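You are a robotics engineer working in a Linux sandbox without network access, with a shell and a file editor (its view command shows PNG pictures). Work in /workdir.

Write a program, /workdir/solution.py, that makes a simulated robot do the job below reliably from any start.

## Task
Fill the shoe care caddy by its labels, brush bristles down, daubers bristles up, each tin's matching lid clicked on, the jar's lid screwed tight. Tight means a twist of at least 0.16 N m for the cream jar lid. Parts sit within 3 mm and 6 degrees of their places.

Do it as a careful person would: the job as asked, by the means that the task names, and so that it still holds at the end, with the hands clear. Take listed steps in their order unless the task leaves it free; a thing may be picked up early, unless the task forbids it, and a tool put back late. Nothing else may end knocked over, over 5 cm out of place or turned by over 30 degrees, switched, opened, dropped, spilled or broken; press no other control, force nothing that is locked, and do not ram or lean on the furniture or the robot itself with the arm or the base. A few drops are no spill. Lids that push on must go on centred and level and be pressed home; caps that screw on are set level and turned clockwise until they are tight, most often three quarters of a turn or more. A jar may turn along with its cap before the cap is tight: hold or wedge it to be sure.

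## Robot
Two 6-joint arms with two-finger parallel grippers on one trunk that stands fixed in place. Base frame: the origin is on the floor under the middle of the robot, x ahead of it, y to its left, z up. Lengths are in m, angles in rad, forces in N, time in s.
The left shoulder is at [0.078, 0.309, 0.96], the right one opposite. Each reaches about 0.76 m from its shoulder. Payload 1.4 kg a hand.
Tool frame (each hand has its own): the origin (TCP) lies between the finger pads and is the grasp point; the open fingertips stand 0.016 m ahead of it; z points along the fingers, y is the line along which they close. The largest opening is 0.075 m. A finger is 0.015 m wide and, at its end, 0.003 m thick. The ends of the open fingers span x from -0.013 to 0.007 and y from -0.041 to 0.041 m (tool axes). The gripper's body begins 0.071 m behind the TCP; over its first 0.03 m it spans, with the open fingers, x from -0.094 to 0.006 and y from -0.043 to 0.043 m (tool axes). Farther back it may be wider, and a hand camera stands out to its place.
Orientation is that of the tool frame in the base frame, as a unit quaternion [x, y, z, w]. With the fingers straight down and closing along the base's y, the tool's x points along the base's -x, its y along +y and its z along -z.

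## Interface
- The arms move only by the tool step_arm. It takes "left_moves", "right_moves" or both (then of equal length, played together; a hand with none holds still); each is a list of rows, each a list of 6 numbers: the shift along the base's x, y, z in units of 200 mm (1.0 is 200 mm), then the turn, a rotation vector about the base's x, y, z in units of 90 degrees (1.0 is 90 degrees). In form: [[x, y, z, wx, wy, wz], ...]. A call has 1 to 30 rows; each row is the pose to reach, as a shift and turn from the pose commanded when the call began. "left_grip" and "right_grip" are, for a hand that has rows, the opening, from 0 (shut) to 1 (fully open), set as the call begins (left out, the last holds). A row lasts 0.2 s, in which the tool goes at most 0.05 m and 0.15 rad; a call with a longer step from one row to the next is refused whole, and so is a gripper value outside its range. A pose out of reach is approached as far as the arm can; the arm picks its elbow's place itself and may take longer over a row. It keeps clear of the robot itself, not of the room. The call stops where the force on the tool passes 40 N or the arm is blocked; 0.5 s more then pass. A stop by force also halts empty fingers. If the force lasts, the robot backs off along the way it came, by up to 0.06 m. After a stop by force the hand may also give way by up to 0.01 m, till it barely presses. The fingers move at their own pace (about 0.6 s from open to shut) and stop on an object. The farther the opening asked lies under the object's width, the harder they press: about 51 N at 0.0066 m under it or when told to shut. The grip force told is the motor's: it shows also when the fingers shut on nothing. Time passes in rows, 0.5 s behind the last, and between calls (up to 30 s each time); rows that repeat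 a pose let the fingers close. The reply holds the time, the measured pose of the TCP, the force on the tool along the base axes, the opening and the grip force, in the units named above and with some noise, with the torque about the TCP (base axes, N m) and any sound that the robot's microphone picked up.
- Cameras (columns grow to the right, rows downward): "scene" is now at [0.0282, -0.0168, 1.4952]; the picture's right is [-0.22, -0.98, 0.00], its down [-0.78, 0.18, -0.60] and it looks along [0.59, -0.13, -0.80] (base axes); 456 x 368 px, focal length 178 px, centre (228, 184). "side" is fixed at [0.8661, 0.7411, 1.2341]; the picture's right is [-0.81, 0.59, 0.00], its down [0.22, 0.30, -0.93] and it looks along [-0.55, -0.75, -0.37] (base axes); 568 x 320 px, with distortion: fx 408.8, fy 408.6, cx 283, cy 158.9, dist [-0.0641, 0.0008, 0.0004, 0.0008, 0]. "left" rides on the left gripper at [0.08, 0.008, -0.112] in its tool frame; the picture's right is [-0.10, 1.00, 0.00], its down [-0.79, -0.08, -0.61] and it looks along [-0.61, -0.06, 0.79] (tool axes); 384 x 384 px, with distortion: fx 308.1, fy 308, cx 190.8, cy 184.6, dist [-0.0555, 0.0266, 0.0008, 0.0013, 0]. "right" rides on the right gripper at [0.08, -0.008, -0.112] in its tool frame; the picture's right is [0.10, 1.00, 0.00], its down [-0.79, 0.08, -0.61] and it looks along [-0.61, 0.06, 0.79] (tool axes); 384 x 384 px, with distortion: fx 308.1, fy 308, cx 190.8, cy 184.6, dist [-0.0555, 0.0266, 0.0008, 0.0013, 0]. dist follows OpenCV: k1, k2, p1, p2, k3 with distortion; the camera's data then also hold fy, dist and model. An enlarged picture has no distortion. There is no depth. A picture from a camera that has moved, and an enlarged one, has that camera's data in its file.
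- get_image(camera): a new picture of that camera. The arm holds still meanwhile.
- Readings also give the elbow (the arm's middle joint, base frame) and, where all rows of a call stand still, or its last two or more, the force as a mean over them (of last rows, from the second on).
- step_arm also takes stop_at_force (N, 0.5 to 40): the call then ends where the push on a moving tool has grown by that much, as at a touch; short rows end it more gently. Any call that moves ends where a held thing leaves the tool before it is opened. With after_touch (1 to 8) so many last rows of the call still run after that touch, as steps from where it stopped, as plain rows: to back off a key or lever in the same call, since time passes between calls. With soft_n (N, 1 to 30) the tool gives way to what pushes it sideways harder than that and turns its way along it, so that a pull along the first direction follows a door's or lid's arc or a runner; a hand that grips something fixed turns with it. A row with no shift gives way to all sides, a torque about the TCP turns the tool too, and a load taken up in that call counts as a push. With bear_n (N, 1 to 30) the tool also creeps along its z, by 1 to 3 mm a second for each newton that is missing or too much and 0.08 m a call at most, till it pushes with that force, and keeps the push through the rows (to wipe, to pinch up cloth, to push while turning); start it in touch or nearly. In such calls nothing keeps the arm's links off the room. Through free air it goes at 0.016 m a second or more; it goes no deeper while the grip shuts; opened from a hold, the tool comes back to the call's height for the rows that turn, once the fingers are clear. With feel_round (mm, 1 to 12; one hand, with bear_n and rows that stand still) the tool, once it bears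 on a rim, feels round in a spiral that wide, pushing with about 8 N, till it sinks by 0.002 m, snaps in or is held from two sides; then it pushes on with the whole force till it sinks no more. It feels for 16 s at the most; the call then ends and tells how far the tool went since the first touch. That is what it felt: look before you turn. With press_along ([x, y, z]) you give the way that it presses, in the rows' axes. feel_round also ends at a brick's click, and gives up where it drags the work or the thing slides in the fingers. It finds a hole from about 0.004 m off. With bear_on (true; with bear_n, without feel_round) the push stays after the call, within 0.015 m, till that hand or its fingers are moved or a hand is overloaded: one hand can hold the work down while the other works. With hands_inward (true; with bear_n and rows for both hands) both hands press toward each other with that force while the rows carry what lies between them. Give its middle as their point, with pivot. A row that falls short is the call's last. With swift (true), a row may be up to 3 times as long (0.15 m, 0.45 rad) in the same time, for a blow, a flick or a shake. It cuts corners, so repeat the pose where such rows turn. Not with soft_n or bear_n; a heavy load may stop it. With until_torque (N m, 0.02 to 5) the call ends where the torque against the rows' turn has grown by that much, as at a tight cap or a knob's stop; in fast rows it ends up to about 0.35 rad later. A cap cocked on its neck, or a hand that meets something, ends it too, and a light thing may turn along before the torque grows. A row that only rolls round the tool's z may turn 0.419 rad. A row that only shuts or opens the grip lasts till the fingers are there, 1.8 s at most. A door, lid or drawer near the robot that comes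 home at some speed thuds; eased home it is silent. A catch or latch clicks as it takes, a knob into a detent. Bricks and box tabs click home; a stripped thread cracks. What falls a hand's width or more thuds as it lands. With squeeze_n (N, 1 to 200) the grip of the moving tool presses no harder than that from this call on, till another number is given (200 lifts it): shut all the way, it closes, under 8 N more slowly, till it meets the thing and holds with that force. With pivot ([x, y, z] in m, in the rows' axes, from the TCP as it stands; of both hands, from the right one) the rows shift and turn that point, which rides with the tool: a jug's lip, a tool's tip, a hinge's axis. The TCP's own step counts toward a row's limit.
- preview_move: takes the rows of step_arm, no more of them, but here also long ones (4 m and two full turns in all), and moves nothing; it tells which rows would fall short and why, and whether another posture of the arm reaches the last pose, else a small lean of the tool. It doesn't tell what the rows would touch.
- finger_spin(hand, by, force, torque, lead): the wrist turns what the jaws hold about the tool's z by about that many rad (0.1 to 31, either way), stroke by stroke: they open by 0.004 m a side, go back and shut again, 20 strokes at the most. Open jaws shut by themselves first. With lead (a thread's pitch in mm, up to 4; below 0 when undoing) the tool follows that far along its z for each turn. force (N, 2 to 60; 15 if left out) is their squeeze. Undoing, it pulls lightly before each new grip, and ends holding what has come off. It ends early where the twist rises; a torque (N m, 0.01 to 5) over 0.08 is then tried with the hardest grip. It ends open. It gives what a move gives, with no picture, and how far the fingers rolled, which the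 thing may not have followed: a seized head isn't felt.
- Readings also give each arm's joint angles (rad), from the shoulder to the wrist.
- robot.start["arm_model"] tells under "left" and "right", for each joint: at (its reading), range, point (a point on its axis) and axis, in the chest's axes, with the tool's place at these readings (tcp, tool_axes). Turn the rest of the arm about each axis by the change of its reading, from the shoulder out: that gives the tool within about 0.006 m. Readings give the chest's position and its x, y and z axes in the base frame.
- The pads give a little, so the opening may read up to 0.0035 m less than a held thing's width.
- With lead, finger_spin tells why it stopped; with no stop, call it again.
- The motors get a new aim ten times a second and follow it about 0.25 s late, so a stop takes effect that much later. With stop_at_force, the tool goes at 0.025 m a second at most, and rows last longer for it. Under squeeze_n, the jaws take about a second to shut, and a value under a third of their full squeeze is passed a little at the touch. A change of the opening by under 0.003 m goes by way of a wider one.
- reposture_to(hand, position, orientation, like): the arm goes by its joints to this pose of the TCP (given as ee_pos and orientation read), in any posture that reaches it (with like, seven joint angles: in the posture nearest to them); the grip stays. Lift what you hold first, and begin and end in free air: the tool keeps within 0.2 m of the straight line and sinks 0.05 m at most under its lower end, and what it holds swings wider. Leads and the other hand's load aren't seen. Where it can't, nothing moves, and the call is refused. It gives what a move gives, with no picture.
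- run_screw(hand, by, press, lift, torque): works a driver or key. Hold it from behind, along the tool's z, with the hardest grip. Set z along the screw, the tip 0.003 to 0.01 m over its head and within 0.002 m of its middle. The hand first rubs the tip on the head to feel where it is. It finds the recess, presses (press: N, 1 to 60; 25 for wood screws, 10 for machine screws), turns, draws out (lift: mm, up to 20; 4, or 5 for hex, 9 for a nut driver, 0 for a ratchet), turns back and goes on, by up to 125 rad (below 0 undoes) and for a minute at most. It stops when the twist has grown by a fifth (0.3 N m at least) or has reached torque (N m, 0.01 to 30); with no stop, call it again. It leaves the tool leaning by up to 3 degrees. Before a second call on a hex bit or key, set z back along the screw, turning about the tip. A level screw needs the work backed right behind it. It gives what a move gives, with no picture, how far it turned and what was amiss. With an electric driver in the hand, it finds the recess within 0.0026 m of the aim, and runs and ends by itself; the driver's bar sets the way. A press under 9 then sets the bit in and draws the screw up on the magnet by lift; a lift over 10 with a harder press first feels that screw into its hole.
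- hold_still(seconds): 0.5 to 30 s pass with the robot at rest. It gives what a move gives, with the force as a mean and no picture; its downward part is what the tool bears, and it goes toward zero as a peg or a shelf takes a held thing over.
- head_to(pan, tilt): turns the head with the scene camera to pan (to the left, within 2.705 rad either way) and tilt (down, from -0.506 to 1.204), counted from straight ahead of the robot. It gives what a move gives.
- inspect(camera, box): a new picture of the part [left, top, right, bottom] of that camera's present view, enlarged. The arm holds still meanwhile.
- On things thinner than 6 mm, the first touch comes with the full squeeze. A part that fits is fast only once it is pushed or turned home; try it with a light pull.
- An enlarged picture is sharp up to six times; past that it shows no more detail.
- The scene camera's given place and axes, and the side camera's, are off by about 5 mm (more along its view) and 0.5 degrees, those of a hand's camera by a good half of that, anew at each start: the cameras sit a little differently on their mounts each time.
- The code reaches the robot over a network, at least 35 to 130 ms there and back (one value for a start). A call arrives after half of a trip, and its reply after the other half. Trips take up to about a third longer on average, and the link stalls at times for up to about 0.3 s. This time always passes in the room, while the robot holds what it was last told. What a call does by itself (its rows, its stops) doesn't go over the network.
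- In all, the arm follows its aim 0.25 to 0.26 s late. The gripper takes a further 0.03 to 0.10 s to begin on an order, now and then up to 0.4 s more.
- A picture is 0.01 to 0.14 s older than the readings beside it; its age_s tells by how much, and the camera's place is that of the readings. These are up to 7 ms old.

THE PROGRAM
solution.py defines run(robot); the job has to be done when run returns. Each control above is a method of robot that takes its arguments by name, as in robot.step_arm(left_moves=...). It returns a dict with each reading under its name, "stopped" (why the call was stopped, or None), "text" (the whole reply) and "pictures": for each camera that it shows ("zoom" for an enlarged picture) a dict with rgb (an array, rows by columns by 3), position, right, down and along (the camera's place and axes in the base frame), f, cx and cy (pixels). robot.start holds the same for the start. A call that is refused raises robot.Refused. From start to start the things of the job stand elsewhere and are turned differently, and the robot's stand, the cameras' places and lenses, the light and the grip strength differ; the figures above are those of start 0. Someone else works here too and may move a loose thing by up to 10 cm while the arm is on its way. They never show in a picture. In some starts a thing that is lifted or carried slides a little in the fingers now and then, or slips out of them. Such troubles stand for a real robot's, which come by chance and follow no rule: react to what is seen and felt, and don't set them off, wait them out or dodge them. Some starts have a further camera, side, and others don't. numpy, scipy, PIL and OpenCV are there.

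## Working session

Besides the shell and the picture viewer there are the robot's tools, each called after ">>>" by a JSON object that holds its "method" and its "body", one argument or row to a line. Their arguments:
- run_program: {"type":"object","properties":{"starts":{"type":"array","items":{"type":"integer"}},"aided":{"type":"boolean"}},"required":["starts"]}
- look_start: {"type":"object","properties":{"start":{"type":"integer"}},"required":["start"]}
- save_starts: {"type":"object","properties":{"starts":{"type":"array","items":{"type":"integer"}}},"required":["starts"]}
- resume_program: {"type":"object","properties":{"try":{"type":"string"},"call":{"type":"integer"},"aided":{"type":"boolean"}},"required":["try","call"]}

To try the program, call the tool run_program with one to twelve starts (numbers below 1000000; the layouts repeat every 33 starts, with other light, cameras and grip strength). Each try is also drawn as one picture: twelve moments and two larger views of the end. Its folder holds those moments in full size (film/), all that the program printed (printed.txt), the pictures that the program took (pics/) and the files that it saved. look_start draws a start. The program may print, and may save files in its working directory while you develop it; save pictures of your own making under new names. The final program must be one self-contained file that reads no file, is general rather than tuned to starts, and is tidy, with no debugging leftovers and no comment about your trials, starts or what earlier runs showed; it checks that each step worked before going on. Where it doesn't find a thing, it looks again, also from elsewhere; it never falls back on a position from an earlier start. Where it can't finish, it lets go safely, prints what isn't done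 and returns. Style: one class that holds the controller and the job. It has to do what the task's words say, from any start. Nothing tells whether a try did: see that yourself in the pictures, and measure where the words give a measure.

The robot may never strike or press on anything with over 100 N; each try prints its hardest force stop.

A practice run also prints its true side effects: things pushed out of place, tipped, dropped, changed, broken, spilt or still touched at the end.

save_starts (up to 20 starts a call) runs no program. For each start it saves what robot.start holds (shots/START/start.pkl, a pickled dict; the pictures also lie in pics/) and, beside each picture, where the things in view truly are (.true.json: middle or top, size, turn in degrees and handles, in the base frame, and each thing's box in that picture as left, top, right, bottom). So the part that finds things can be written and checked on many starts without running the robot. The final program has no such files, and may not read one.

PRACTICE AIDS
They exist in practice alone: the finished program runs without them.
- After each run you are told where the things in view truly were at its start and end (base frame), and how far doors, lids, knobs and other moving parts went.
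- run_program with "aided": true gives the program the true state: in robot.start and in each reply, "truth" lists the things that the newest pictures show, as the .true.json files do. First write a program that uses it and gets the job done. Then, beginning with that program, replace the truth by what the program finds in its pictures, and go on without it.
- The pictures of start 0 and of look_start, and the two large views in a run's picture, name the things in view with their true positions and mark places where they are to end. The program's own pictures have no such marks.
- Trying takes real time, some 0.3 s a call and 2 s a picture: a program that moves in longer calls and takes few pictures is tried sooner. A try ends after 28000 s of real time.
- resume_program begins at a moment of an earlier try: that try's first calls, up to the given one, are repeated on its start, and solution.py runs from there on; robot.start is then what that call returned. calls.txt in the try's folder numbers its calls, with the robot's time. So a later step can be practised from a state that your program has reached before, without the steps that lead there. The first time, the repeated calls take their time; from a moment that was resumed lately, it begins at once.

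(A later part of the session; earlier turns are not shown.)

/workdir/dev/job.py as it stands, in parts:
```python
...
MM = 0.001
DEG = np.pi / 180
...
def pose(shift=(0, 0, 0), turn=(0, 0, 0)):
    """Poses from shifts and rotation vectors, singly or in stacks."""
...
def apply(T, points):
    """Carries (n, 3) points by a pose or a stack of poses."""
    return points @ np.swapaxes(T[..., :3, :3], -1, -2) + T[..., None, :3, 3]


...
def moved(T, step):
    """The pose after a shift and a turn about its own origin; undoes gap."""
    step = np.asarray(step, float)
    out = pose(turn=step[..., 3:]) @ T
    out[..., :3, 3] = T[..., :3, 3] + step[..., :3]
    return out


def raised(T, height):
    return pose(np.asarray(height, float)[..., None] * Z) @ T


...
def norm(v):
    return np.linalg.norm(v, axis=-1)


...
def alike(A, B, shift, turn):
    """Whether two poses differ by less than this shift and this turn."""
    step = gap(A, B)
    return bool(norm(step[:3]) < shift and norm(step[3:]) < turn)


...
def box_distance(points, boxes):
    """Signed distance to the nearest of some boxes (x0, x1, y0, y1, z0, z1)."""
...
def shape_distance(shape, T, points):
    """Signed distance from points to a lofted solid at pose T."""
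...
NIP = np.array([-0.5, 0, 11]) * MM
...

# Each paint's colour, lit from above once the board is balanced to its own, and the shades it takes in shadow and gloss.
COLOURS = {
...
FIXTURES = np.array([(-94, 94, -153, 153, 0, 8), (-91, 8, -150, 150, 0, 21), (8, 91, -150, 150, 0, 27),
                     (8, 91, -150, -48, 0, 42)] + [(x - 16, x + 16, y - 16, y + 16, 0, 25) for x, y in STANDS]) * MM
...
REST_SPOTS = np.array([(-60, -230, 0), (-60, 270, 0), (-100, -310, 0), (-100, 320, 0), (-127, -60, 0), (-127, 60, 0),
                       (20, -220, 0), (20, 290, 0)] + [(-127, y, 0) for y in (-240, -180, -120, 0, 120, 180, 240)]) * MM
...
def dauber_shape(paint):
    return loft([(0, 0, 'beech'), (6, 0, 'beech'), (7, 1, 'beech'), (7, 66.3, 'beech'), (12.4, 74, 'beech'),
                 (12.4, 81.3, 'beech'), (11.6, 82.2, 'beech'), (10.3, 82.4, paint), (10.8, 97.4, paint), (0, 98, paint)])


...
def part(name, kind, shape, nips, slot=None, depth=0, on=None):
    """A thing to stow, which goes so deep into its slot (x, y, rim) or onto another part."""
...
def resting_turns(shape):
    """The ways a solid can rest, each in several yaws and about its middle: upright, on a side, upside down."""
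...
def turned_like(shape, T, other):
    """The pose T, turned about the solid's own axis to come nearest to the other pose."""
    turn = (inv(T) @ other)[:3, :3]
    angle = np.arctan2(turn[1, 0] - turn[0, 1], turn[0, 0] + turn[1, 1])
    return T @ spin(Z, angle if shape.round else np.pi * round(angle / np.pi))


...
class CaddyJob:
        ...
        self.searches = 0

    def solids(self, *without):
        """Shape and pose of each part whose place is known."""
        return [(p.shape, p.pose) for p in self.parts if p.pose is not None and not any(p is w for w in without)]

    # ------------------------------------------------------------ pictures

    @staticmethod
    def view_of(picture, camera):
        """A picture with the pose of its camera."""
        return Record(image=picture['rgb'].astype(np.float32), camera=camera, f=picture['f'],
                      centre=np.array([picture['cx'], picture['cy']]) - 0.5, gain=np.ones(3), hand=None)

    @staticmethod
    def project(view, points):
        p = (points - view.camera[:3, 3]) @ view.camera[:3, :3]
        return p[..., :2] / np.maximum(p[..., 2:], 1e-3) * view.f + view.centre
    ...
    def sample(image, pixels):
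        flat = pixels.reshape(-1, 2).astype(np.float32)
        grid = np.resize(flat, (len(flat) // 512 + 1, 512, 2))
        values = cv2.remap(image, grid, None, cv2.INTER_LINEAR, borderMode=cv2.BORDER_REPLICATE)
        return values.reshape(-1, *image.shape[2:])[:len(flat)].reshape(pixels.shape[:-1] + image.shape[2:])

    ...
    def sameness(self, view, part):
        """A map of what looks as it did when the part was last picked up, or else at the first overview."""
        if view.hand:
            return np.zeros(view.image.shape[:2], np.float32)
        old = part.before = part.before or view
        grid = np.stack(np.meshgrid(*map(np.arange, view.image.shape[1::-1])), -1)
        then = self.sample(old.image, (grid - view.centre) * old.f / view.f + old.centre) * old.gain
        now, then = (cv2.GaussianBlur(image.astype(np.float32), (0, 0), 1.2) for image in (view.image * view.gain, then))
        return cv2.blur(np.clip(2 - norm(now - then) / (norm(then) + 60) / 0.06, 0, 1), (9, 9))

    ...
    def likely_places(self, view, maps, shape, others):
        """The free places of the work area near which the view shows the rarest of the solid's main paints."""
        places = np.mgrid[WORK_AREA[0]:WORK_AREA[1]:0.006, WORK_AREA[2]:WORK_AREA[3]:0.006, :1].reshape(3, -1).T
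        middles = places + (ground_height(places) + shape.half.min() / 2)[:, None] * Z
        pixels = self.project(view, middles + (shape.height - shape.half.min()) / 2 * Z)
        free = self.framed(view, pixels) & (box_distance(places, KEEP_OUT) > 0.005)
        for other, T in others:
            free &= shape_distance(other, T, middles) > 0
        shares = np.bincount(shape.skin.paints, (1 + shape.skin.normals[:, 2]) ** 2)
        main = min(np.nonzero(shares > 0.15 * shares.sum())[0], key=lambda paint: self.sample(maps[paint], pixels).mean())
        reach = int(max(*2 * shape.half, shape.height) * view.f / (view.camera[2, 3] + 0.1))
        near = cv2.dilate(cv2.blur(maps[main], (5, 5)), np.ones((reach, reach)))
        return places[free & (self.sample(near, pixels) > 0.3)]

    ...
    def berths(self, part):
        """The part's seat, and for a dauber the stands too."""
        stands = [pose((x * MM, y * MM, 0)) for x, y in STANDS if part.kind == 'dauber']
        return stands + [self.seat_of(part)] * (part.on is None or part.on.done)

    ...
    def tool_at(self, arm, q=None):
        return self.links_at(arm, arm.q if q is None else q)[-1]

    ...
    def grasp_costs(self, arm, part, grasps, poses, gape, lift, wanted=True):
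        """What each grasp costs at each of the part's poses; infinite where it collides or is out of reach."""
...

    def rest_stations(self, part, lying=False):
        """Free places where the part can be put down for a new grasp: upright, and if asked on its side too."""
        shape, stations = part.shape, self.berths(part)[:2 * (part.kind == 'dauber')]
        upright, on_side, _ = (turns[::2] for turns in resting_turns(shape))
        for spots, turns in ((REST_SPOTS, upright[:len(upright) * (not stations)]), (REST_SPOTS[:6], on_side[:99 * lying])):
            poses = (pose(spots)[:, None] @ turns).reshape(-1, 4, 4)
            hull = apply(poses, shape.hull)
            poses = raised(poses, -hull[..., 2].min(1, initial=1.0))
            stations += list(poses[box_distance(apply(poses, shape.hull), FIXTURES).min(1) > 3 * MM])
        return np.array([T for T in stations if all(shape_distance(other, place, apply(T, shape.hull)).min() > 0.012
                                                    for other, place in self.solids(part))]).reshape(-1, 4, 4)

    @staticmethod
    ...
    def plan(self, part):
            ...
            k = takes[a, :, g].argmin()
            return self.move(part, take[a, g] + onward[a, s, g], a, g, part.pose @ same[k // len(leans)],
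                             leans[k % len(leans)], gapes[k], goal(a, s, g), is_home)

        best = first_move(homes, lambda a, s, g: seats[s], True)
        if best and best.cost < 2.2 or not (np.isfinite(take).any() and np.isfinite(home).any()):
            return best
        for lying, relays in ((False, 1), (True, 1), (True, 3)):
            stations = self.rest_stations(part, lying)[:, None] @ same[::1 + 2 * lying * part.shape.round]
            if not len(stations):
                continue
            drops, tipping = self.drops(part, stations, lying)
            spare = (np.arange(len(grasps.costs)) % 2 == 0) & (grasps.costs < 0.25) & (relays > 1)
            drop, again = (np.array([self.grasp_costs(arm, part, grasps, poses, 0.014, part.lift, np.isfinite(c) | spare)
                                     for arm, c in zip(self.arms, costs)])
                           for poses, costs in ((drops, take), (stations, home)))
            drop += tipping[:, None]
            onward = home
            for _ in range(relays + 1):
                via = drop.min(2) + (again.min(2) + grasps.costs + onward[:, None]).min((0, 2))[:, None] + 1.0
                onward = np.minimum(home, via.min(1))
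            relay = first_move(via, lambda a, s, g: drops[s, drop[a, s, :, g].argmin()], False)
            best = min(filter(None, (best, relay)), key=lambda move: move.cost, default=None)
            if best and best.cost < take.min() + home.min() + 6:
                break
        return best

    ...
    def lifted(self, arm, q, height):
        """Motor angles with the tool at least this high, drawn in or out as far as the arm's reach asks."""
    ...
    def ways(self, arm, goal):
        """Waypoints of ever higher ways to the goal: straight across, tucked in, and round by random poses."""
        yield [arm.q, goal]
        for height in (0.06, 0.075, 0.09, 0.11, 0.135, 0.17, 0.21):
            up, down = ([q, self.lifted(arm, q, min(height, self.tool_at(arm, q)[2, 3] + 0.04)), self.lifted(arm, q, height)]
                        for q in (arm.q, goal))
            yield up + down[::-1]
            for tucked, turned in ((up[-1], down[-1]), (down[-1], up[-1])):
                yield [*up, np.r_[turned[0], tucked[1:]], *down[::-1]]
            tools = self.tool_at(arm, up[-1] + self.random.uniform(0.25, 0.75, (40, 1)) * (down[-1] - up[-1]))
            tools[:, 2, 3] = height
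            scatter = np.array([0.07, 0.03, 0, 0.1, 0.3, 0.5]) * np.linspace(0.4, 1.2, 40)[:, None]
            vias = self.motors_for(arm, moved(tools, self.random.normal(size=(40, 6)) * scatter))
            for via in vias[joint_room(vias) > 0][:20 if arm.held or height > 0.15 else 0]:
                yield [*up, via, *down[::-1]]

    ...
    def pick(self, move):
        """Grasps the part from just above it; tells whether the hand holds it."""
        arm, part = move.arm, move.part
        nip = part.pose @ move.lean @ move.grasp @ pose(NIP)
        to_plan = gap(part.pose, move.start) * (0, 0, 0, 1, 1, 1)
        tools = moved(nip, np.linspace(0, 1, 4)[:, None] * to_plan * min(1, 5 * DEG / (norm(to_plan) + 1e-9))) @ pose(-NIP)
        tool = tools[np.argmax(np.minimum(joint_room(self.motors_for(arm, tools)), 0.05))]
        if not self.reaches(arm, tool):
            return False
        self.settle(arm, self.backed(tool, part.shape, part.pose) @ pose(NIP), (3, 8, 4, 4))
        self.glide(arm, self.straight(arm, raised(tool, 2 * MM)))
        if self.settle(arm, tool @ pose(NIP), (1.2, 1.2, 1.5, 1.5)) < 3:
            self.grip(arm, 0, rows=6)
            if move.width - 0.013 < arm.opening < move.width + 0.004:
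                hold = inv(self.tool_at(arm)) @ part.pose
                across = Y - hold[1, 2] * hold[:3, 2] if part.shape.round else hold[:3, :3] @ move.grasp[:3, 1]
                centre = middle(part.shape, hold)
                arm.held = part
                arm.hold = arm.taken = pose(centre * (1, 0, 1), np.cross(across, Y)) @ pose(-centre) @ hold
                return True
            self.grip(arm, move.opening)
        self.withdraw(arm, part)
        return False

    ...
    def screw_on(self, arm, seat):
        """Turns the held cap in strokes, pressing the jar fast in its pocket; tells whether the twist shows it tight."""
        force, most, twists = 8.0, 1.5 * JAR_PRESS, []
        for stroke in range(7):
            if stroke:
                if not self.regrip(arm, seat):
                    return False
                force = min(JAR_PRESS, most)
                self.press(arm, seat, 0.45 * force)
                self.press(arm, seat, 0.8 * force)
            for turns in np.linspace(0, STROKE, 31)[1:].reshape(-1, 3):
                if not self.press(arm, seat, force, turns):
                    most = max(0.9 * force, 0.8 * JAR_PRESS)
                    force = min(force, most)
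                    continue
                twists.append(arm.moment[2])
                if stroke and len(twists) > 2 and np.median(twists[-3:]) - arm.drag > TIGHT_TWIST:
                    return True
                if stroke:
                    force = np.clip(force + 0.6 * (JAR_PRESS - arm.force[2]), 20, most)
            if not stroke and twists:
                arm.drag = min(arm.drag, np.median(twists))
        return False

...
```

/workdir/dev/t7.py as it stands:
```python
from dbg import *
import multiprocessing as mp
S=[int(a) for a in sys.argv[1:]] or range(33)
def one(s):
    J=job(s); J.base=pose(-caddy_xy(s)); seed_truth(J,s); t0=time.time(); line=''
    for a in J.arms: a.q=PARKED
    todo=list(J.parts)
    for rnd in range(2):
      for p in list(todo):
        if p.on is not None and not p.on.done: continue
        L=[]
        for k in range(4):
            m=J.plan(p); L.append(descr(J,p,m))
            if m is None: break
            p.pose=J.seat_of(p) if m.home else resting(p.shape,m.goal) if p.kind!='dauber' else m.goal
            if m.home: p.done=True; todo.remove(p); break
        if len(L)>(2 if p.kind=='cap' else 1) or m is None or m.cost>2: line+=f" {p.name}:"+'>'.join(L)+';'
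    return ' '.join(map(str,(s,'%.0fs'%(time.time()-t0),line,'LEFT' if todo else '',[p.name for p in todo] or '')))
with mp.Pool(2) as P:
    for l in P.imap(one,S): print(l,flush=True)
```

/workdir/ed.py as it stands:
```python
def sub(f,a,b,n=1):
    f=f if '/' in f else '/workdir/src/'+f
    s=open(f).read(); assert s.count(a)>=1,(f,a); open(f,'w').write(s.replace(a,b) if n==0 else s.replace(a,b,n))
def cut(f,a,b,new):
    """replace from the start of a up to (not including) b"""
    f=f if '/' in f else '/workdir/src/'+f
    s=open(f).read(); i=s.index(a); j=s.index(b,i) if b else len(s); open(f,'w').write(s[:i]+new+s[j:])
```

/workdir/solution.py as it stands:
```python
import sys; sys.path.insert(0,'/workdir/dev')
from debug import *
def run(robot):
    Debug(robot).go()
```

```bash
cd /workdir; cat ed.py; cp -r src bak/src_ctx12_start; python - <<'E'
from ed import *
sub('b_tables.py',"# Each paint's colour, lit from above once the board is balanced to its own, and the shades it takes in shadow and gloss.",
"# Each paint's colour, lit from above and balanced by the board, and the shades that it takes in shadow and gloss.")
sub('b_tables.py',"""(12.4, 81.3, 'beech'), (11.6, 82.2, 'beech'), (10.3, 82.4, paint), (10.8, 97.4, paint), (0, 98, paint)])""",
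"""(12.4, 81.3, 'beech'), (11.6, 82.2, 'beech'), (10.3, 82.4, paint), (10.8, 97.4, paint),
                 (0, 98, paint)])""")
sub('d_survey.py',"""        now, then = (cv2.GaussianBlur(image.astype(np.float32), (0, 0), 1.2) for image in (view.image * view.gain, then))
""","""        now = view.image * view.gain
        now, then = (cv2.GaussianBlur(image.astype(np.float32), (0, 0), 1.2) for image in (now, then))
""")
sub('d_survey.py',"""        main = min(np.nonzero(shares > 0.15 * shares.sum())[0], key=lambda paint: self.sample(maps[paint], pixels).mean())
        reach = int(max(*2 * shape.half, shape.height) * view.f / (view.camera[2, 3] + 0.1))
        near = cv2.dilate(cv2.blur(maps[main], (5, 5)), np.ones((reach, reach)))
""","""        main = np.nonzero(shares > 0.15 * shares.sum())[0]
        rarest = min(main, key=lambda paint: self.sample(maps[paint], pixels).mean())
        reach = int(max(*2 * shape.half, shape.height) * view.f / (view.camera[2, 3] + 0.1))
        near = cv2.dilate(cv2.blur(maps[rarest], (5, 5)), np.ones((reach, reach)))
""")
cut('f_plan.py','    def rest_stations(','    @staticmethod\n    def drops(','''    def rest_stations(self, part, lying=False):
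        """Free places where the part can be put down for a new grasp: upright, and if asked on its side too."""
        shape, stations = part.shape, self.berths(part)[:2 * (part.kind == 'dauber')]
        upright, on_side, _ = (turns[::2] for turns in resting_turns(shape))
        for spots, turns in [(REST_SPOTS, upright)] * (not stations) + [(REST_SPOTS[:6], on_side)] * lying:
            poses = (pose(spots)[:, None] @ turns).reshape(-1, 4, 4)
            poses = raised(poses, -apply(poses, shape.hull)[..., 2].min(1))
            stations += list(poses[box_distance(apply(poses, shape.hull), FIXTURES).min(1) > 3 * MM])
        return np.array([T for T in stations if all(shape_distance(other, place, apply(T, shape.hull)).min() > 0.012
                                                    for other, place in self.solids(part))]).reshape(-1, 4, 4)

''')
sub('f_plan.py',"""            stations = self.rest_stations(part, lying)[:, None] @ same[::1 + 2 * lying * part.shape.round]
            if not len(stations):
                continue
            drops, tipping = self.drops(part, stations, lying)
            spare = (np.arange(len(grasps.costs)) % 2 == 0) & (grasps.costs < 0.25) & (relays > 1)
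            drop, again = (np.array([self.grasp_costs(arm, part, grasps, poses, 0.014, part.lift, np.isfinite(c) | spare)
                                     for arm, c in zip(self.arms, costs)])
                           for poses, costs in ((drops, take), (stations, home)))
            drop += tipping[:, None]
""","""            stations = [T for T in self.rest_stations(part, lying)
                        if not alike(turned_like(part.shape, T, part.pose), part.pose, 0.008, 8 * DEG)]
            if not stations:
                continue
            stations = np.array(stations)[:, None] @ same[::1 + 2 * lying * part.shape.round]
            drops, tipping = self.drops(part, stations, lying)
            spare = (np.arange(len(grasps.costs)) % 2 == 0) & (grasps.costs < 0.25) & (relays > 1)
            drop, again = (np.array([self.grasp_costs(arm, part, grasps, poses, gape, part.lift, np.isfinite(c) | spare)
                                     for arm, c in zip(self.arms, costs)])
                           for poses, gape, costs in ((drops, 0.014, take), (stations, 0.016, home)))
            drop += tipping[:, None] + 1.0 + 0.3 * part.moves
""")
sub('f_plan.py',""".min((0, 2))[:, None] + 1.0
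""",""".min((0, 2))[:, None]
""")
sub('f_plan.py',"""            up, down = ([q, self.lifted(arm, q, min(height, self.tool_at(arm, q)[2, 3] + 0.04)), self.lifted(arm, q, height)]
                        for q in (arm.q, goal))
""","""            up, down = ([q, self.lifted(arm, q, min(height, self.tool_at(arm, q)[2, 3] + 0.04)),
                         self.lifted(arm, q, height)] for q in (arm.q, goal))
""")
sub('g_job.py',"""        tools = moved(nip, np.linspace(0, 1, 4)[:, None] * to_plan * min(1, 5 * DEG / (norm(to_plan) + 1e-9))) @ pose(-NIP)
""","""        shares = np.linspace(0, min(1, 5 * DEG / (norm(to_plan) + 1e-9)), 4)
        tools = moved(nip, shares[:, None] * to_plan) @ pose(-NIP)
""")
sub('g_job.py','''"""Turns the held cap in strokes, pressing the jar fast in its pocket; tells whether the twist shows it tight."""''',
'''"""Turns the held cap in strokes, pressing the jar fast in its pocket; tells whether it has come tight."""''')
E
awk 'length>120 {print FILENAME":"FNR": "length}' src/*.py; python build.py; python -m pyflakes dev/job.py 2>&1 | head; cd dev; time python t7.py
```

```text
def sub(f,a,b,n=1):
    f=f if '/' in f else '/workdir/src/'+f
    s=open(f).read(); assert s.count(a)>=1,(f,a); open(f,'w').write(s.replace(a,b) if n==0 else s.replace(a,b,n))
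def cut(f,a,b,new):
    """replace from the start of a up to (not including) b"""
    f=f if '/' in f else '/workdir/src/'+f
    s=open(f).read(); i=s.index(a); j=s.index(b,i) if b else len(s); open(f,'w').write(s[:i]+new+s[j:])
1955 lines
python3.13: No module named pyflakes
0 21s   
1 24s  brush:rH2.7@45l10;  
2 32s   
3 18s  brown lid:rr2.6@-45(-127,-240,t10)>rH0.1@0;  
4 21s   
5 17s   
6 23s   
7 33s   
8 23s  suede block:rr2.0@-35(-127,-180,t0)>rH0.4@5;  
9 23s   
10 18s  brown lid:rr2.4@-45(-127,-240,t10)>rH0.1@0; jar lid:lr3.3@0(-127,240,t0)>rH2.1@15;  
11 21s   
12 20s   
13 29s  suede block:lr8.1@130(-115,72,t90)>rr2.9@-35(-100,-310,t0)>rH1.0@40;  
14 39s  suede block:lH3.7@45; brush:rr4.0@10L10(-127,60,t0)>lH1.3@-10l10; cream jar:lr3.2@85(-127,-60,t12)>rH0.2@10;  
15 18s   
16 20s   
17 20s   
18 31s  suede block:rr7.0@130L22(-100,-293,t90)>rr2.4@50(-127,60,t0)>rH0.6@10;  
19 19s  suede block:rr4.8@55L33(20,-220,t0)>rH0.4@0;  
20 24s   
21 27s  suede block:lr8.2@130L33(-127,77,t90)>rr2.8@-45(-100,-310,t0)>rH0.4@0; brown lid:rr2.5@-50(-127,-240,t18)>rH0.1@0;  
22 21s   
23 24s   
24 15s  brown lid:rr2.1@-45(-127,-240,t10)>rH0.1@0;  
25 27s   
26 26s   
27 12s  brown lid:rr2.1@-45(-127,-240,t10)>rH0.1@5;  
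28 15s  black tin:lr2.5@-50(-127,240,t12)>lH0.1@0; brown lid:rr3.4@-40L8(-127,-240,t10)>rH0.1@0; jar lid:lr4.8@-55(-127,240,t18)>rH2.1@15;  
29 33s  cream jar:lH2.1@55;  
30 24s  suede block:rr5.7@-55L33(-127,-180,t12)>rH0.4@0; brown lid:rr2.4@-45(-127,-240,t10)>rH0.1@0;  
31 24s   
32 27s   
real	6m30.767s
user	12m40.953s
sys	0m4.470s
```

```bash
cd /workdir; cp dev/job.py solution.py; cp dev/job.py bak/job_052.py
```

```text
(no output)
```

>>> {"method": "run_program", "body": {
  "starts": [1040,1043,1045,1046,1048,1049,1050,1054,1055,1041,1037,1044]
}}

```text
start 1040: the program ran to its end; ended at 1186 s after 644 calls; force stops 0; side effects: none; picture: runs/052_start1040/film.png
truly, at the start (base frame, m): black wax tin middle [0.363, 0.228, 0.775], turned -150.0 degrees; brown wax tin middle [0.425, 0.344, 0.764], turned 129.0 degrees; red wax tin middle [0.54, 0.155, 0.775], turned -90.0 degrees; shoe cream jar middle [0.531, 0.335, 0.781], turned 171.0 degrees; horsehair brush middle [0.535, -0.453, 0.779], turned -95.0 degrees; suede block middle [0.311, -0.428, 0.767], turned 120.0 degrees; black dauber middle [0.473, 0.122, 0.811], turned -165.0 degrees; white dauber middle [0.43, 0.09, 0.811], turned -90.0 degrees; black wax lid middle [0.532, -0.313, 0.769], turned 106.0 degrees; brown wax lid middle [0.328, -0.312, 0.768], turned -172.0 degrees; red wax lid middle [0.382, -0.405, 0.769], turned -21.0 degrees; cream jar lid middle [0.342, 0.322, 0.764], turned 27.0 degrees; shoe care work board middle [0.465, -0.1, 0.768], turned -90.0 degrees; shoe care caddy middle [0.485, -0.1, 0.782], turned -90.0 degrees
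truly, at the end (base frame, m): black wax tin middle [0.449, 0.011, 0.785], turned 20.0 degrees; brown wax tin middle [0.45, -0.063, 0.785], turned 21.0 degrees; red wax tin middle [0.449, -0.138, 0.785], turned -115.0 degrees; shoe cream jar middle [0.449, -0.211, 0.797], turned -18.0 degrees; horsehair brush middle [0.549, -0.018, 0.789], turned 90.0 degrees; suede block middle [0.55, -0.121, 0.788], turned 90.0 degrees; black dauber middle [0.551, -0.174, 0.821], turned 164.0 degrees; white dauber middle [0.551, -0.225, 0.821], turned -122.0 degrees; black wax lid middle [0.449, 0.011, 0.794], turned 138.0 degrees; brown wax lid middle [0.45, -0.063, 0.794], turned 130.0 degrees; red wax lid middle [0.449, -0.138, 0.794], turned 6.0 degrees; cream jar lid middle [0.449, -0.211, 0.819], turned -59.0 degrees
truly, parts that move: spray trigger turns from 0 (shut) to 20 (open) degrees: -0 at the start, -0 to -0 on the way, -0 at the end
The caddy is filled and all lids are on.

start 1043: the program ran to its end; ended at 1117 s after 682 calls; force stops 0; side effects: none; picture: runs/052_start1043/film.png
truly, at the start (base frame, m): black wax tin middle [0.334, 0.259, 0.775], turned 156.0 degrees; brown wax tin middle [0.482, 0.332, 0.775], turned 5.0 degrees; red wax tin middle [0.54, 0.255, 0.775], turned -90.0 degrees; shoe cream jar middle [0.56, 0.433, 0.781], turned 2.0 degrees; horsehair brush middle [0.53, -0.315, 0.779], turned 0.0 degrees; suede block middle [0.349, -0.004, 0.778], turned -61.0 degrees; black dauber middle [0.483, 0.217, 0.811], turned -53.0 degrees; white dauber middle [0.43, 0.19, 0.811], turned -90.0 degrees; black wax lid middle [0.521, -0.208, 0.769], turned 134.0 degrees; brown wax lid middle [0.329, -0.298, 0.768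], turned 24.0 degrees; red wax lid middle [0.383, -0.395, 0.769], turned 67.0 degrees; cream jar lid middle [0.38, 0.345, 0.769], turned -90.0 degrees; shoe care work board middle [0.465, 0.0, 0.768], turned -90.0 degrees; shoe care caddy middle [0.485, 0.0, 0.782], turned -90.0 degrees; spray trigger middle [0.722, -0.412, 0.948], turned to -0.0 degrees (shut 0.0, open 20.0); shoe cleaner spray bottle middle [0.696, -0.414, 0.872], turned -174.0 degrees
truly, at the end (base frame, m): black wax tin middle [0.449, 0.111, 0.785], turned 112.0 degrees; brown wax tin middle [0.449, 0.036, 0.785], turned -57.0 degrees; red wax tin middle [0.45, -0.037, 0.785], turned -149.0 degrees; shoe cream jar middle [0.449, -0.111, 0.797], turned -174.0 degrees; horsehair brush middle [0.55, 0.083, 0.789], turned 90.0 degrees; suede block middle [0.55, -0.022, 0.788], turned -89.0 degrees; black dauber middle [0.552, -0.074, 0.821], turned -97.0 degrees; white dauber middle [0.552, -0.124, 0.821], turned -150.0 degrees; black wax lid middle [0.449, 0.111, 0.794], turned -166.0 degrees; brown wax lid middle [0.449, 0.036, 0.794], turned 173.0 degrees; red wax lid middle [0.45, -0.037, 0.794], turned 126.0 degrees; cream jar lid middle [0.449, -0.111, 0.819], turned -101.0 degrees; measuring jug middle [0.15, -0.83, 0.872], turned 110.0 degrees
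truly, parts that move: spray trigger turns from 0 (shut) to 20 (open) degrees: -0 at the start, -0 to -0 on the way, -0 at the end
The caddy is filled and all lids are on.

start 1045: the program ran to its end; ended at 1050 s after 612 calls; force stops 0; side effects: none; picture: runs/052_start1045/film.png
truly, at the start (base frame, m): black wax tin middle [0.317, 0.123, 0.77], turned 110.0 degrees; brown wax tin middle [0.506, 0.28, 0.77], turned 151.0 degrees; red wax tin middle [0.54, 0.105, 0.775], turned -90.0 degrees; shoe cream jar middle [0.55, 0.195, 0.787], turned -90.0 degrees; horsehair brush middle [0.53, -0.465, 0.779], turned 0.0 degrees; suede block middle [0.311, -0.229, 0.772], turned 32.0 degrees; black dauber middle [0.524, 0.032, 0.811], turned -167.0 degrees; white dauber middle [0.417, 0.082, 0.811], turned 33.0 degrees; black wax lid middle [0.545, -0.385, 0.769], turned -90.0 degrees; brown wax lid middle [0.322, -0.398, 0.766], turned -88.0 degrees; red wax lid middle [0.461, -0.551, 0.769], turned 138.0 degrees; cream jar lid middle [0.338, 0.274, 0.764], turned 166.0 degrees; shoe care work board middle [0.465, -0.15, 0.768], turned -90.0 degrees; shoe care caddy middle [0.485, -0.15, 0.782], turned -90.0 degrees; lower side post middle [0.734, 0.042, 0.832], turned -88.0 degrees
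truly, at the end (base frame, m): black wax tin middle [0.449, -0.04, 0.785], turned -68.0 degrees; brown wax tin middle [0.449, -0.114, 0.785], turned 13.0 degrees; red wax tin middle [0.45, -0.188, 0.785], turned -119.0 degrees; shoe cream jar middle [0.449, -0.261, 0.797], turned -179.0 degrees; horsehair brush middle [0.548, -0.068, 0.789], turned 90.0 degrees; suede block middle [0.549, -0.171, 0.788], turned -90.0 degrees; black dauber middle [0.551, -0.224, 0.821], turned 178.0 degrees; white dauber middle [0.552, -0.274, 0.821], turned -11.0 degrees; black wax lid middle [0.449, -0.04, 0.794], turned 33.0 degrees; brown wax lid middle [0.449, -0.114, 0.794], turned -132.0 degrees; red wax lid middle [0.45, -0.188, 0.794], turned -160.0 degrees; cream jar lid middle [0.449, -0.261, 0.819], turned -121.0 degrees
truly, parts that move: spray trigger turns from 0 (shut) to 20 (open) degrees: -0 at the start, -0 to -0 on the way, -0 at the end
The caddy is filled and all lids are on.

start 1046: the program ran to its end; ended at 995 s after 571 calls; force stops 0; side effects: none; picture: runs/052_start1046/film.png
truly, at the start (base frame, m): black wax tin middle [0.335, 0.198, 0.775], turned 163.0 degrees; brown wax tin middle [0.452, 0.378, 0.77], turned -100.0 degrees; red wax tin middle [0.529, 0.206, 0.775], turned 159.0 degrees; shoe cream jar middle [0.527, 0.33, 0.787], turned -156.0 degrees; horsehair brush middle [0.53, -0.365, 0.779], turned 0.0 degrees; suede block middle [0.356, -0.37, 0.778], turned -144.0 degrees; black dauber middle [0.495, 0.14, 0.811], turned -90.0 degrees; white dauber middle [0.453, 0.166, 0.811], turned 150.0 degrees; black wax lid middle [0.545, -0.285, 0.769], turned -90.0 degrees; brown wax lid middle [0.392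, -0.264, 0.769], turned -131.0 degrees; red wax lid middle [0.472, -0.455, 0.769], turned -64.0 degrees; cream jar lid middle [0.322, 0.343, 0.765], turned 35.0 degrees; shoe care work board middle [0.465, -0.05, 0.768], turned -90.0 degrees; shoe care caddy middle [0.485, -0.05, 0.782], turned -90.0 degrees; lower side post middle [0.734, 0.142, 0.832], turned -88.0 degrees
truly, at the end (base frame, m): black wax tin middle [0.45, 0.062, 0.785], turned 148.0 degrees; brown wax tin middle [0.449, -0.014, 0.785], turned 139.0 degrees; red wax tin middle [0.448, -0.088, 0.785], turned 79.0 degrees; shoe cream jar middle [0.449, -0.16, 0.797], turned 103.0 degrees; horsehair brush middle [0.551, 0.034, 0.789], turned 90.0 degrees; suede block middle [0.549, -0.071, 0.788], turned 90.0 degrees; black dauber middle [0.551, -0.124, 0.821], turned -136.0 degrees; white dauber middle [0.551, -0.174, 0.821], turned 120.0 degrees; black wax lid middle [0.45, 0.062, 0.794], turned -44.0 degrees; brown wax lid middle [0.449, -0.014, 0.794], turned -69.0 degrees; red wax lid middle [0.448, -0.088, 0.794], turned -4.0 degrees; cream jar lid middle [0.449, -0.16, 0.819], turned 66.0 degrees; measuring jug middle [0.15, -0.88, 0.872], turned 110.0 degrees
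truly, parts that move: spray trigger turns from 0 (shut) to 20 (open) degrees: -0 at the start, -0 to -0 on the way, -0 at the end
The caddy is filled and all lids are on.

start 1048: the program ran to its end; ended at 1065 s after 606 calls; force stops 0; side effects: none; picture: runs/052_start1048/film.png
truly, at the start (base frame, m): black wax tin middle [0.304, 0.141, 0.775], turned -151.0 degrees; brown wax tin middle [0.45, 0.327, 0.77], turned -113.0 degrees; red wax tin middle [0.49, 0.155, 0.775], turned -90.0 degrees; shoe cream jar middle [0.5, 0.245, 0.787], turned -90.0 degrees; horsehair brush middle [0.472, -0.465, 0.779], turned -48.0 degrees; suede block middle [0.407, -0.368, 0.778], turned -27.0 degrees; black dauber middle [0.445, 0.09, 0.811], turned -90.0 degrees; white dauber middle [0.38, 0.09, 0.811], turned -90.0 degrees; black wax lid middle [0.513, -0.323, 0.769], turned -178.0 degrees; brown wax lid middle [0.275, -0.338, 0.766], turned 111.0 degrees; red wax lid middle [0.365, -0.453, 0.769], turned -9.0 degrees; cream jar lid middle [0.27, 0.259, 0.765], turned -114.0 degrees; shoe care caddy middle [0.435, -0.1, 0.782], turned -90.0 degrees; shoe care work board middle [0.415, -0.1, 0.768], turned -90.0 degrees; lower side post middle [0.684, 0.092, 0.832], turned -88.0 degrees; loose side post middle [0.711, -0.055, 0.926], turned -112.0 degrees
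truly, at the end (base frame, m): black wax tin middle [0.4, 0.012, 0.785], turned -168.0 degrees; brown wax tin middle [0.4, -0.063, 0.785], turned 119.0 degrees; red wax tin middle [0.399, -0.137, 0.785], turned -107.0 degrees; shoe cream jar middle [0.399, -0.212, 0.797], turned 152.0 degrees; horsehair brush middle [0.499, -0.017, 0.789], turned 89.0 degrees; suede block middle [0.499, -0.122, 0.788], turned 90.0 degrees; black dauber middle [0.502, -0.174, 0.821], turned -122.0 degrees; white dauber middle [0.502, -0.224, 0.821], turned -121.0 degrees; black wax lid middle [0.4, 0.012, 0.794], turned -133.0 degrees; brown wax lid middle [0.4, -0.063, 0.794], turned -173.0 degrees; red wax lid middle [0.399, -0.137, 0.794], turned 35.0 degrees; cream jar lid middle [0.399, -0.212, 0.819], turned -24.0 degrees
truly, parts that move: spray trigger turns from 0 (shut) to 20 (open) degrees: -0 at the start, -0 to -0 on the way, -0 at the end
The caddy is filled and all lids are on.

start 1049: the program ran to its end; ended at 1056 s after 589 calls; force stops 0; side effects: none; picture: runs/052_start1049/film.png
truly, at the start (base frame, m): black wax tin middle [0.447, 0.11, 0.775], turned -155.0 degrees; brown wax tin middle [0.509, 0.295, 0.764], turned 77.0 degrees; red wax tin middle [0.535, 0.124, 0.775], turned -55.0 degrees; shoe cream jar middle [0.528, 0.216, 0.787], turned -100.0 degrees; horsehair brush middle [0.53, -0.465, 0.779], turned 0.0 degrees; suede block middle [0.341, -0.257, 0.778], turned -95.0 degrees; black dauber middle [0.495, 0.04, 0.811], turned -90.0 degrees; white dauber middle [0.43, 0.04, 0.811], turned -90.0 degrees; black wax lid middle [0.545, -0.385, 0.769], turned -90.0 degrees; brown wax lid middle [0.388, -0.37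, 0.769], turned 20.0 degrees; red wax lid middle [0.421, -0.547, 0.769], turned -61.0 degrees; cream jar lid middle [0.391, 0.238, 0.769], turned 92.0 degrees; shoe care caddy middle [0.485, -0.15, 0.782], turned -90.0 degrees; shoe care work board middle [0.465, -0.15, 0.768], turned -90.0 degrees; lower side post middle [0.741, -0.2, 0.832], turned -88.0 degrees; loose side post middle [0.761, -0.105, 0.926], turned -112.0 degrees
truly, at the end (base frame, m): black wax tin middle [0.449, -0.04, 0.785], turned 132.0 degrees; brown wax tin middle [0.45, -0.113, 0.785], turned 60.0 degrees; red wax tin middle [0.45, -0.188, 0.785], turned -100.0 degrees; shoe cream jar middle [0.449, -0.261, 0.797], turned -158.0 degrees; horsehair brush middle [0.551, -0.068, 0.789], turned 90.0 degrees; suede block middle [0.55, -0.172, 0.788], turned 90.0 degrees; black dauber middle [0.551, -0.224, 0.821], turned -119.0 degrees; white dauber middle [0.551, -0.274, 0.821], turned -134.0 degrees; black wax lid middle [0.449, -0.04, 0.794], turned -1.0 degrees; brown wax lid middle [0.45, -0.113, 0.794], turned 109.0 degrees; red wax lid middle [0.45, -0.188, 0.794], turned -15.0 degrees; cream jar lid middle [0.449, -0.261, 0.819], turned 140.0 degrees
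truly, parts that move: spray trigger turns from 0 (shut) to 20 (open) degrees: -0 at the start, -0 to -0 on the way, -0 at the end
The caddy is filled and all lids are on.

start 1050: the program ran to its end; ended at 1005 s after 560 calls; force stops 0; side effects: none; picture: runs/052_start1050/film.png
truly, at the start (base frame, m): black wax tin middle [0.334, 0.269, 0.775], turned 11.0 degrees; brown wax tin middle [0.365, 0.345, 0.775], turned -90.0 degrees; red wax tin middle [0.44, 0.255, 0.775], turned -90.0 degrees; shoe cream jar middle [0.438, 0.386, 0.787], turned -99.0 degrees; horsehair brush middle [0.43, -0.315, 0.779], turned 0.0 degrees; suede block middle [0.518, 0.069, 0.767], turned 7.0 degrees; black dauber middle [0.395, 0.19, 0.811], turned -90.0 degrees; white dauber middle [0.33, 0.19, 0.811], turned -90.0 degrees; black wax lid middle [0.445, -0.235, 0.769], turned -90.0 degrees; brown wax lid middle [0.222, -0.235, 0.766], turned -13.0 degrees; red wax lid middle [0.282, -0.341, 0.769], turned -86.0 degrees; cream jar lid middle [0.3, 0.437, 0.758], turned -54.0 degrees; spray trigger middle [0.622, -0.412, 0.948], turned to -0.0 degrees (shut 0.0, open 20.0); shoe care work board middle [0.365, 0.0, 0.768], turned -90.0 degrees; shoe cleaner spray bottle middle [0.596, -0.414, 0.872], turned -174.0 degrees; shoe care caddy middle [0.385, 0.0, 0.782], turned -90.0 degrees
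truly, at the end (base frame, m): black wax tin middle [0.349, 0.111, 0.785], turned -36.0 degrees; brown wax tin middle [0.349, 0.036, 0.785], turned -150.0 degrees; red wax tin middle [0.349, -0.038, 0.785], turned -137.0 degrees; shoe cream jar middle [0.35, -0.112, 0.797], turned 110.0 degrees; horsehair brush middle [0.451, 0.083, 0.789], turned 90.0 degrees; suede block middle [0.45, -0.022, 0.788], turned -90.0 degrees; black dauber middle [0.452, -0.075, 0.821], turned -104.0 degrees; white dauber middle [0.452, -0.125, 0.821], turned -136.0 degrees; black wax lid middle [0.349, 0.111, 0.794], turned 135.0 degrees; brown wax lid middle [0.349, 0.036, 0.794], turned -57.0 degrees; red wax lid middle [0.349, -0.038, 0.794], turned -12.0 degrees; cream jar lid middle [0.35, -0.112, 0.819], turned -142.0 degrees; measuring jug middle [0.05, -0.83, 0.872], turned 110.0 degrees; spray trigger middle [0.622, -0.412, 0.948], turned to -0.0 degrees (shut 0.0, open 20.0)
truly, parts that move: spray trigger turns from 0 (shut) to 20 (open) degrees: -0 at the start, -0 to -0 on the way, -0 at the end
The caddy is filled and all lids are on.

start 1054: the program ran to its end; ended at 1212 s after 587 calls; force stops 0; side effects: none; picture: runs/052_start1054/film.png
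truly, at the start (base frame, m): black wax tin middle [0.355, 0.269, 0.775], turned 158.0 degrees; brown wax tin middle [0.376, 0.374, 0.771], turned 96.0 degrees; red wax tin middle [0.502, 0.25, 0.775], turned -6.0 degrees; shoe cream jar middle [0.479, 0.419, 0.772], turned 2.0 degrees; horsehair brush middle [0.47, -0.411, 0.779], turned -133.0 degrees; suede block middle [0.287, -0.139, 0.778], turned -96.0 degrees; black dauber middle [0.42, 0.175, 0.811], turned -81.0 degrees; white dauber middle [0.38, 0.14, 0.811], turned -90.0 degrees; black wax lid middle [0.495, -0.285, 0.769], turned -90.0 degrees; brown wax lid middle [0.349, -0.288, 0.769], turned -23.0 degrees; red wax lid middle [0.289, -0.426, 0.769], turned 93.0 degrees; cream jar lid middle [0.271, 0.292, 0.765], turned 96.0 degrees; spray trigger middle [0.672, -0.462, 0.948], turned to -0.0 degrees (shut 0.0, open 20.0); shoe cleaner spray bottle middle [0.646, -0.464, 0.872], turned -174.0 degrees; shoe care work board middle [0.415, -0.05, 0.768], turned -90.0 degrees; shoe care caddy middle [0.435, -0.05, 0.782], turned -90.0 degrees
truly, at the end (base frame, m): black wax tin middle [0.399, 0.061, 0.785], turned 128.0 degrees; brown wax tin middle [0.399, -0.013, 0.785], turned -37.0 degrees; red wax tin middle [0.399, -0.087, 0.785], turned -60.0 degrees; shoe cream jar middle [0.399, -0.161, 0.797], turned -83.0 degrees; horsehair brush middle [0.499, 0.033, 0.789], turned -90.0 degrees; suede block middle [0.5, -0.071, 0.788], turned -90.0 degrees; black dauber middle [0.501, -0.124, 0.821], turned -124.0 degrees; white dauber middle [0.502, -0.174, 0.821], turned -165.0 degrees; black wax lid middle [0.399, 0.061, 0.794], turned 133.0 degrees; brown wax lid middle [0.399, -0.013, 0.794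], turned 52.0 degrees; red wax lid middle [0.399, -0.087, 0.794], turned 170.0 degrees; cream jar lid middle [0.399, -0.161, 0.819], turned -171.0 degrees; measuring jug middle [0.1, -0.88, 0.872], turned 110.0 degrees
truly, parts that move: spray trigger turns from 0 (shut) to 20 (open) degrees: -0 at the start, -0 to -0 on the way, -0 at the end
The caddy is filled and all lids are on.

start 1055: the program ran to its end; ended at 1094 s after 602 calls; force stops 0; side effects: none; picture: runs/052_start1055/film.png
truly, at the start (base frame, m): black wax tin middle [0.339, 0.096, 0.775], turned 158.0 degrees; brown wax tin middle [0.465, 0.195, 0.775], turned -90.0 degrees; red wax tin middle [0.54, 0.105, 0.775], turned -90.0 degrees; shoe cream jar middle [0.554, 0.17, 0.787], turned 95.0 degrees; horsehair brush middle [0.53, -0.465, 0.779], turned 0.0 degrees; suede block middle [0.313, -0.265, 0.767], turned -104.0 degrees; black dauber middle [0.495, 0.04, 0.811], turned -90.0 degrees; white dauber middle [0.43, 0.04, 0.811], turned -90.0 degrees; black wax lid middle [0.529, -0.353, 0.769], turned 93.0 degrees; brown wax lid middle [0.338, -0.365, 0.769], turned 44.0 degrees; red wax lid middle [0.409, -0.502, 0.769], turned 155.0 degrees; cream jar lid middle [0.348, 0.221, 0.769], turned -55.0 degrees; shoe care work board middle [0.465, -0.15, 0.768], turned -90.0 degrees; shoe care caddy middle [0.485, -0.15, 0.782], turned -90.0 degrees
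truly, at the end (base frame, m): black wax tin middle [0.449, -0.039, 0.785], turned 146.0 degrees; brown wax tin middle [0.45, -0.113, 0.785], turned -125.0 degrees; red wax tin middle [0.45, -0.187, 0.785], turned -79.0 degrees; shoe cream jar middle [0.449, -0.26, 0.797], turned 40.0 degrees; horsehair brush middle [0.55, -0.068, 0.789], turned 89.0 degrees; suede block middle [0.55, -0.171, 0.788], turned 90.0 degrees; black dauber middle [0.551, -0.224, 0.821], turned -105.0 degrees; white dauber middle [0.551, -0.274, 0.821], turned -120.0 degrees; black wax lid middle [0.449, -0.039, 0.794], turned 124.0 degrees; brown wax lid middle [0.45, -0.113, 0.794], turned 88.0 degrees; red wax lid middle [0.45, -0.187, 0.794], turned -145.0 degrees; cream jar lid middle [0.449, -0.26, 0.819], turned 25.0 degrees
The caddy is filled and all lids are on.

start 1041: the program ran to its end; ended at 1217 s after 650 calls; force stops 0; side effects: none; picture: runs/052_start1041/film.png
truly, at the start (base frame, m): black wax tin middle [0.332, 0.166, 0.775], turned 96.0 degrees; brown wax tin middle [0.411, 0.317, 0.775], turned 70.0 degrees; red wax tin middle [0.48, 0.214, 0.775], turned -179.0 degrees; shoe cream jar middle [0.492, 0.42, 0.772], turned -1.0 degrees; horsehair brush middle [0.492, -0.421, 0.779], turned -83.0 degrees; suede block middle [0.586, -0.027, 0.763], turned -67.0 degrees; black dauber middle [0.445, 0.14, 0.811], turned -90.0 degrees; white dauber middle [0.404, 0.147, 0.811], turned 10.0 degrees; black wax lid middle [0.495, -0.285, 0.769], turned -90.0 degrees; brown wax lid middle [0.375, -0.307, 0.769], turned 55.0 degrees; red wax lid middle [0.406, -0.408, 0.769], turned -108.0 degrees; cream jar lid middle [0.309, 0.347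, 0.769], turned 167.0 degrees; shoe care work board middle [0.415, -0.05, 0.768], turned -90.0 degrees; shoe care caddy middle [0.435, -0.05, 0.782], turned -90.0 degrees; spray trigger middle [0.672, -0.462, 0.948], turned to -0.0 degrees (shut 0.0, open 20.0); lower side post middle [0.684, 0.142, 0.832], turned -88.0 degrees
truly, at the end (base frame, m): black wax tin middle [0.4, 0.061, 0.785], turned 81.0 degrees; brown wax tin middle [0.4, -0.013, 0.785], turned 10.0 degrees; red wax tin middle [0.4, -0.087, 0.785], turned 122.0 degrees; shoe cream jar middle [0.4, -0.161, 0.797], turned 179.0 degrees; horsehair brush middle [0.5, 0.033, 0.789], turned 90.0 degrees; suede block middle [0.5, -0.071, 0.788], turned 90.0 degrees; black dauber middle [0.502, -0.124, 0.821], turned 175.0 degrees; white dauber middle [0.502, -0.174, 0.821], turned -33.0 degrees; black wax lid middle [0.4, 0.061, 0.794], turned 120.0 degrees; brown wax lid middle [0.4, -0.013, 0.794], turned 127.0 degrees; red wax lid middle [0.4, -0.087, 0.794], turned -32.0 degrees; cream jar lid middle [0.4, -0.161, 0.819], turned 170.0 degrees; measuring jug middle [0.1, -0.88, 0.872], turned 110.0 degrees
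truly, parts that move: spray trigger turns from 0 (shut) to 20 (open) degrees: -0 at the start, -0 to -0 on the way, -0 at the end
The caddy is filled and all lids are on.

start 1037: the program ran to its end; ended at 1408 s after 774 calls; force stops 0; side effects: none; picture: runs/052_start1037/film.png
truly, at the start (base frame, m): black wax tin middle [0.465, 0.265, 0.775], turned 3.0 degrees; brown wax tin middle [0.555, 0.333, 0.775], turned -16.0 degrees; red wax tin middle [0.59, 0.255, 0.775], turned -90.0 degrees; shoe cream jar middle [0.581, 0.466, 0.773], turned -8.0 degrees; horsehair brush middle [0.613, -0.375, 0.779], turned 79.0 degrees; suede block middle [0.368, -0.207, 0.773], turned -48.0 degrees; black dauber middle [0.535, 0.226, 0.811], turned 5.0 degrees; white dauber middle [0.48, 0.19, 0.811], turned -90.0 degrees; black wax lid middle [0.595, -0.235, 0.769], turned -90.0 degrees; brown wax lid middle [0.378, -0.285, 0.767], turned -142.0 degrees; red wax lid middle [0.508, -0.415, 0.767], turned 149.0 degrees; cream jar lid middle [0.396, 0.391, 0.769], turned 78.0 degrees; shoe care work board middle [0.515, 0.0, 0.768], turned -90.0 degrees; shoe care caddy middle [0.535, 0.0, 0.782], turned -90.0 degrees
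truly, at the end (base frame, m): black wax tin middle [0.5, 0.111, 0.785], turned -179.0 degrees; brown wax tin middle [0.499, 0.037, 0.785], turned -47.0 degrees; red wax tin middle [0.499, -0.038, 0.785], turned -146.0 degrees; shoe cream jar middle [0.499, -0.112, 0.797], turned -6.0 degrees; horsehair brush middle [0.601, 0.082, 0.789], turned 90.0 degrees; suede block middle [0.6, -0.021, 0.788], turned -90.0 degrees; black dauber middle [0.601, -0.074, 0.821], turned 12.0 degrees; white dauber middle [0.602, -0.124, 0.821], turned -121.0 degrees; black wax lid middle [0.5, 0.111, 0.794], turned -32.0 degrees; brown wax lid middle [0.499, 0.037, 0.794], turned -113.0 degrees; red wax lid middle [0.499, -0.038, 0.794], turned -93.0 degrees; cream jar lid middle [0.499, -0.112, 0.819], turned 50.0 degrees; measuring jug middle [0.2, -0.83, 0.872], turned 110.0 degrees; sponge middle [0.03, -0.8, 0.816]
truly, parts that move: spray trigger turns from 0 (shut) to 20 (open) degrees: -0 at the start, -0 to -0 on the way, -0 at the end
The caddy is filled and all lids are on.

start 1044: the program ran to its end; ended at 1392 s after 686 calls; force stops 0; side effects: none; picture: runs/052_start1044/film.png
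truly, at the start (base frame, m): black wax tin middle [0.236, 0.129, 0.775], turned -48.0 degrees; brown wax tin middle [0.361, 0.19, 0.775], turned 73.0 degrees; red wax tin middle [0.44, 0.155, 0.775], turned -90.0 degrees; shoe cream jar middle [0.45, 0.245, 0.787], turned -90.0 degrees; horsehair brush middle [0.365, -0.377, 0.779], turned -85.0 degrees; suede block middle [0.536, -0.1, 0.763], turned -122.0 degrees; black dauber middle [0.419, 0.091, 0.811], turned -75.0 degrees; white dauber middle [0.33, 0.09, 0.811], turned -90.0 degrees; black wax lid middle [0.445, -0.335, 0.769], turned -90.0 degrees; brown wax lid middle [0.228, -0.335, 0.768], turned 43.0 degrees; red wax lid middle [0.313, -0.524, 0.765], turned -69.0 degrees; cream jar lid middle [0.229, 0.329, 0.764], turned -47.0 degrees; shoe care caddy middle [0.385, -0.1, 0.782], turned -90.0 degrees; shoe care work board middle [0.365, -0.1, 0.768], turned -90.0 degrees; loose side post middle [0.661, -0.055, 0.926], turned -112.0 degrees; lower side post middle [0.641, -0.15, 0.832], turned -88.0 degrees
truly, at the end (base frame, m): black wax tin middle [0.349, 0.011, 0.785], turned 164.0 degrees; brown wax tin middle [0.349, -0.063, 0.785], turned 28.0 degrees; red wax tin middle [0.349, -0.137, 0.785], turned -100.0 degrees; shoe cream jar middle [0.35, -0.21, 0.797], turned 141.0 degrees; horsehair brush middle [0.449, -0.018, 0.789], turned 90.0 degrees; suede block middle [0.449, -0.121, 0.788], turned -90.0 degrees; black dauber middle [0.451, -0.174, 0.821], turned -73.0 degrees; white dauber middle [0.451, -0.224, 0.821], turned -164.0 degrees; black wax lid middle [0.349, 0.011, 0.794], turned 1.0 degrees; brown wax lid middle [0.349, -0.063, 0.794], turned 132.0 degrees; red wax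 lid middle [0.349, -0.137, 0.794], turned 50.0 degrees; cream jar lid middle [0.35, -0.21, 0.819], turned 20.0 degrees
truly, parts that move: spray trigger turns from 0 (shut) to 20 (open) degrees: -0 at the start, -0 to -0 on the way, -0 at the end
The caddy is filled and all lids are on.
```

```bash
cd /workdir; ls runs/052_start1044 runs/052_start1044/film; sed -n '400,404p' runs/052_start1044/calls.txt | cut -c1-400; python - <<'E'
from PIL import Image
im=Image.open('runs/052_start1044/film.png'); print(im.size)
E
```

```text
runs/052_start1044:
calls.txt
film
film.png
pics
printed.txt
solution.py

runs/052_start1044/film:
00_0s.png
01_73s.png
02_101s.png
03_154s.png
04_247s.png
05_346s.png
06_443s.png
07_616s.png
08_856s.png
09_1113s.png
10_1237s.png
11_1392s.png
400 863.4 s hold_still
401 864.6 s hold_still
402 865.7 s step_arm
403 867.1 s step_arm
404 869.4 s step_arm
(1280, 1000)
```

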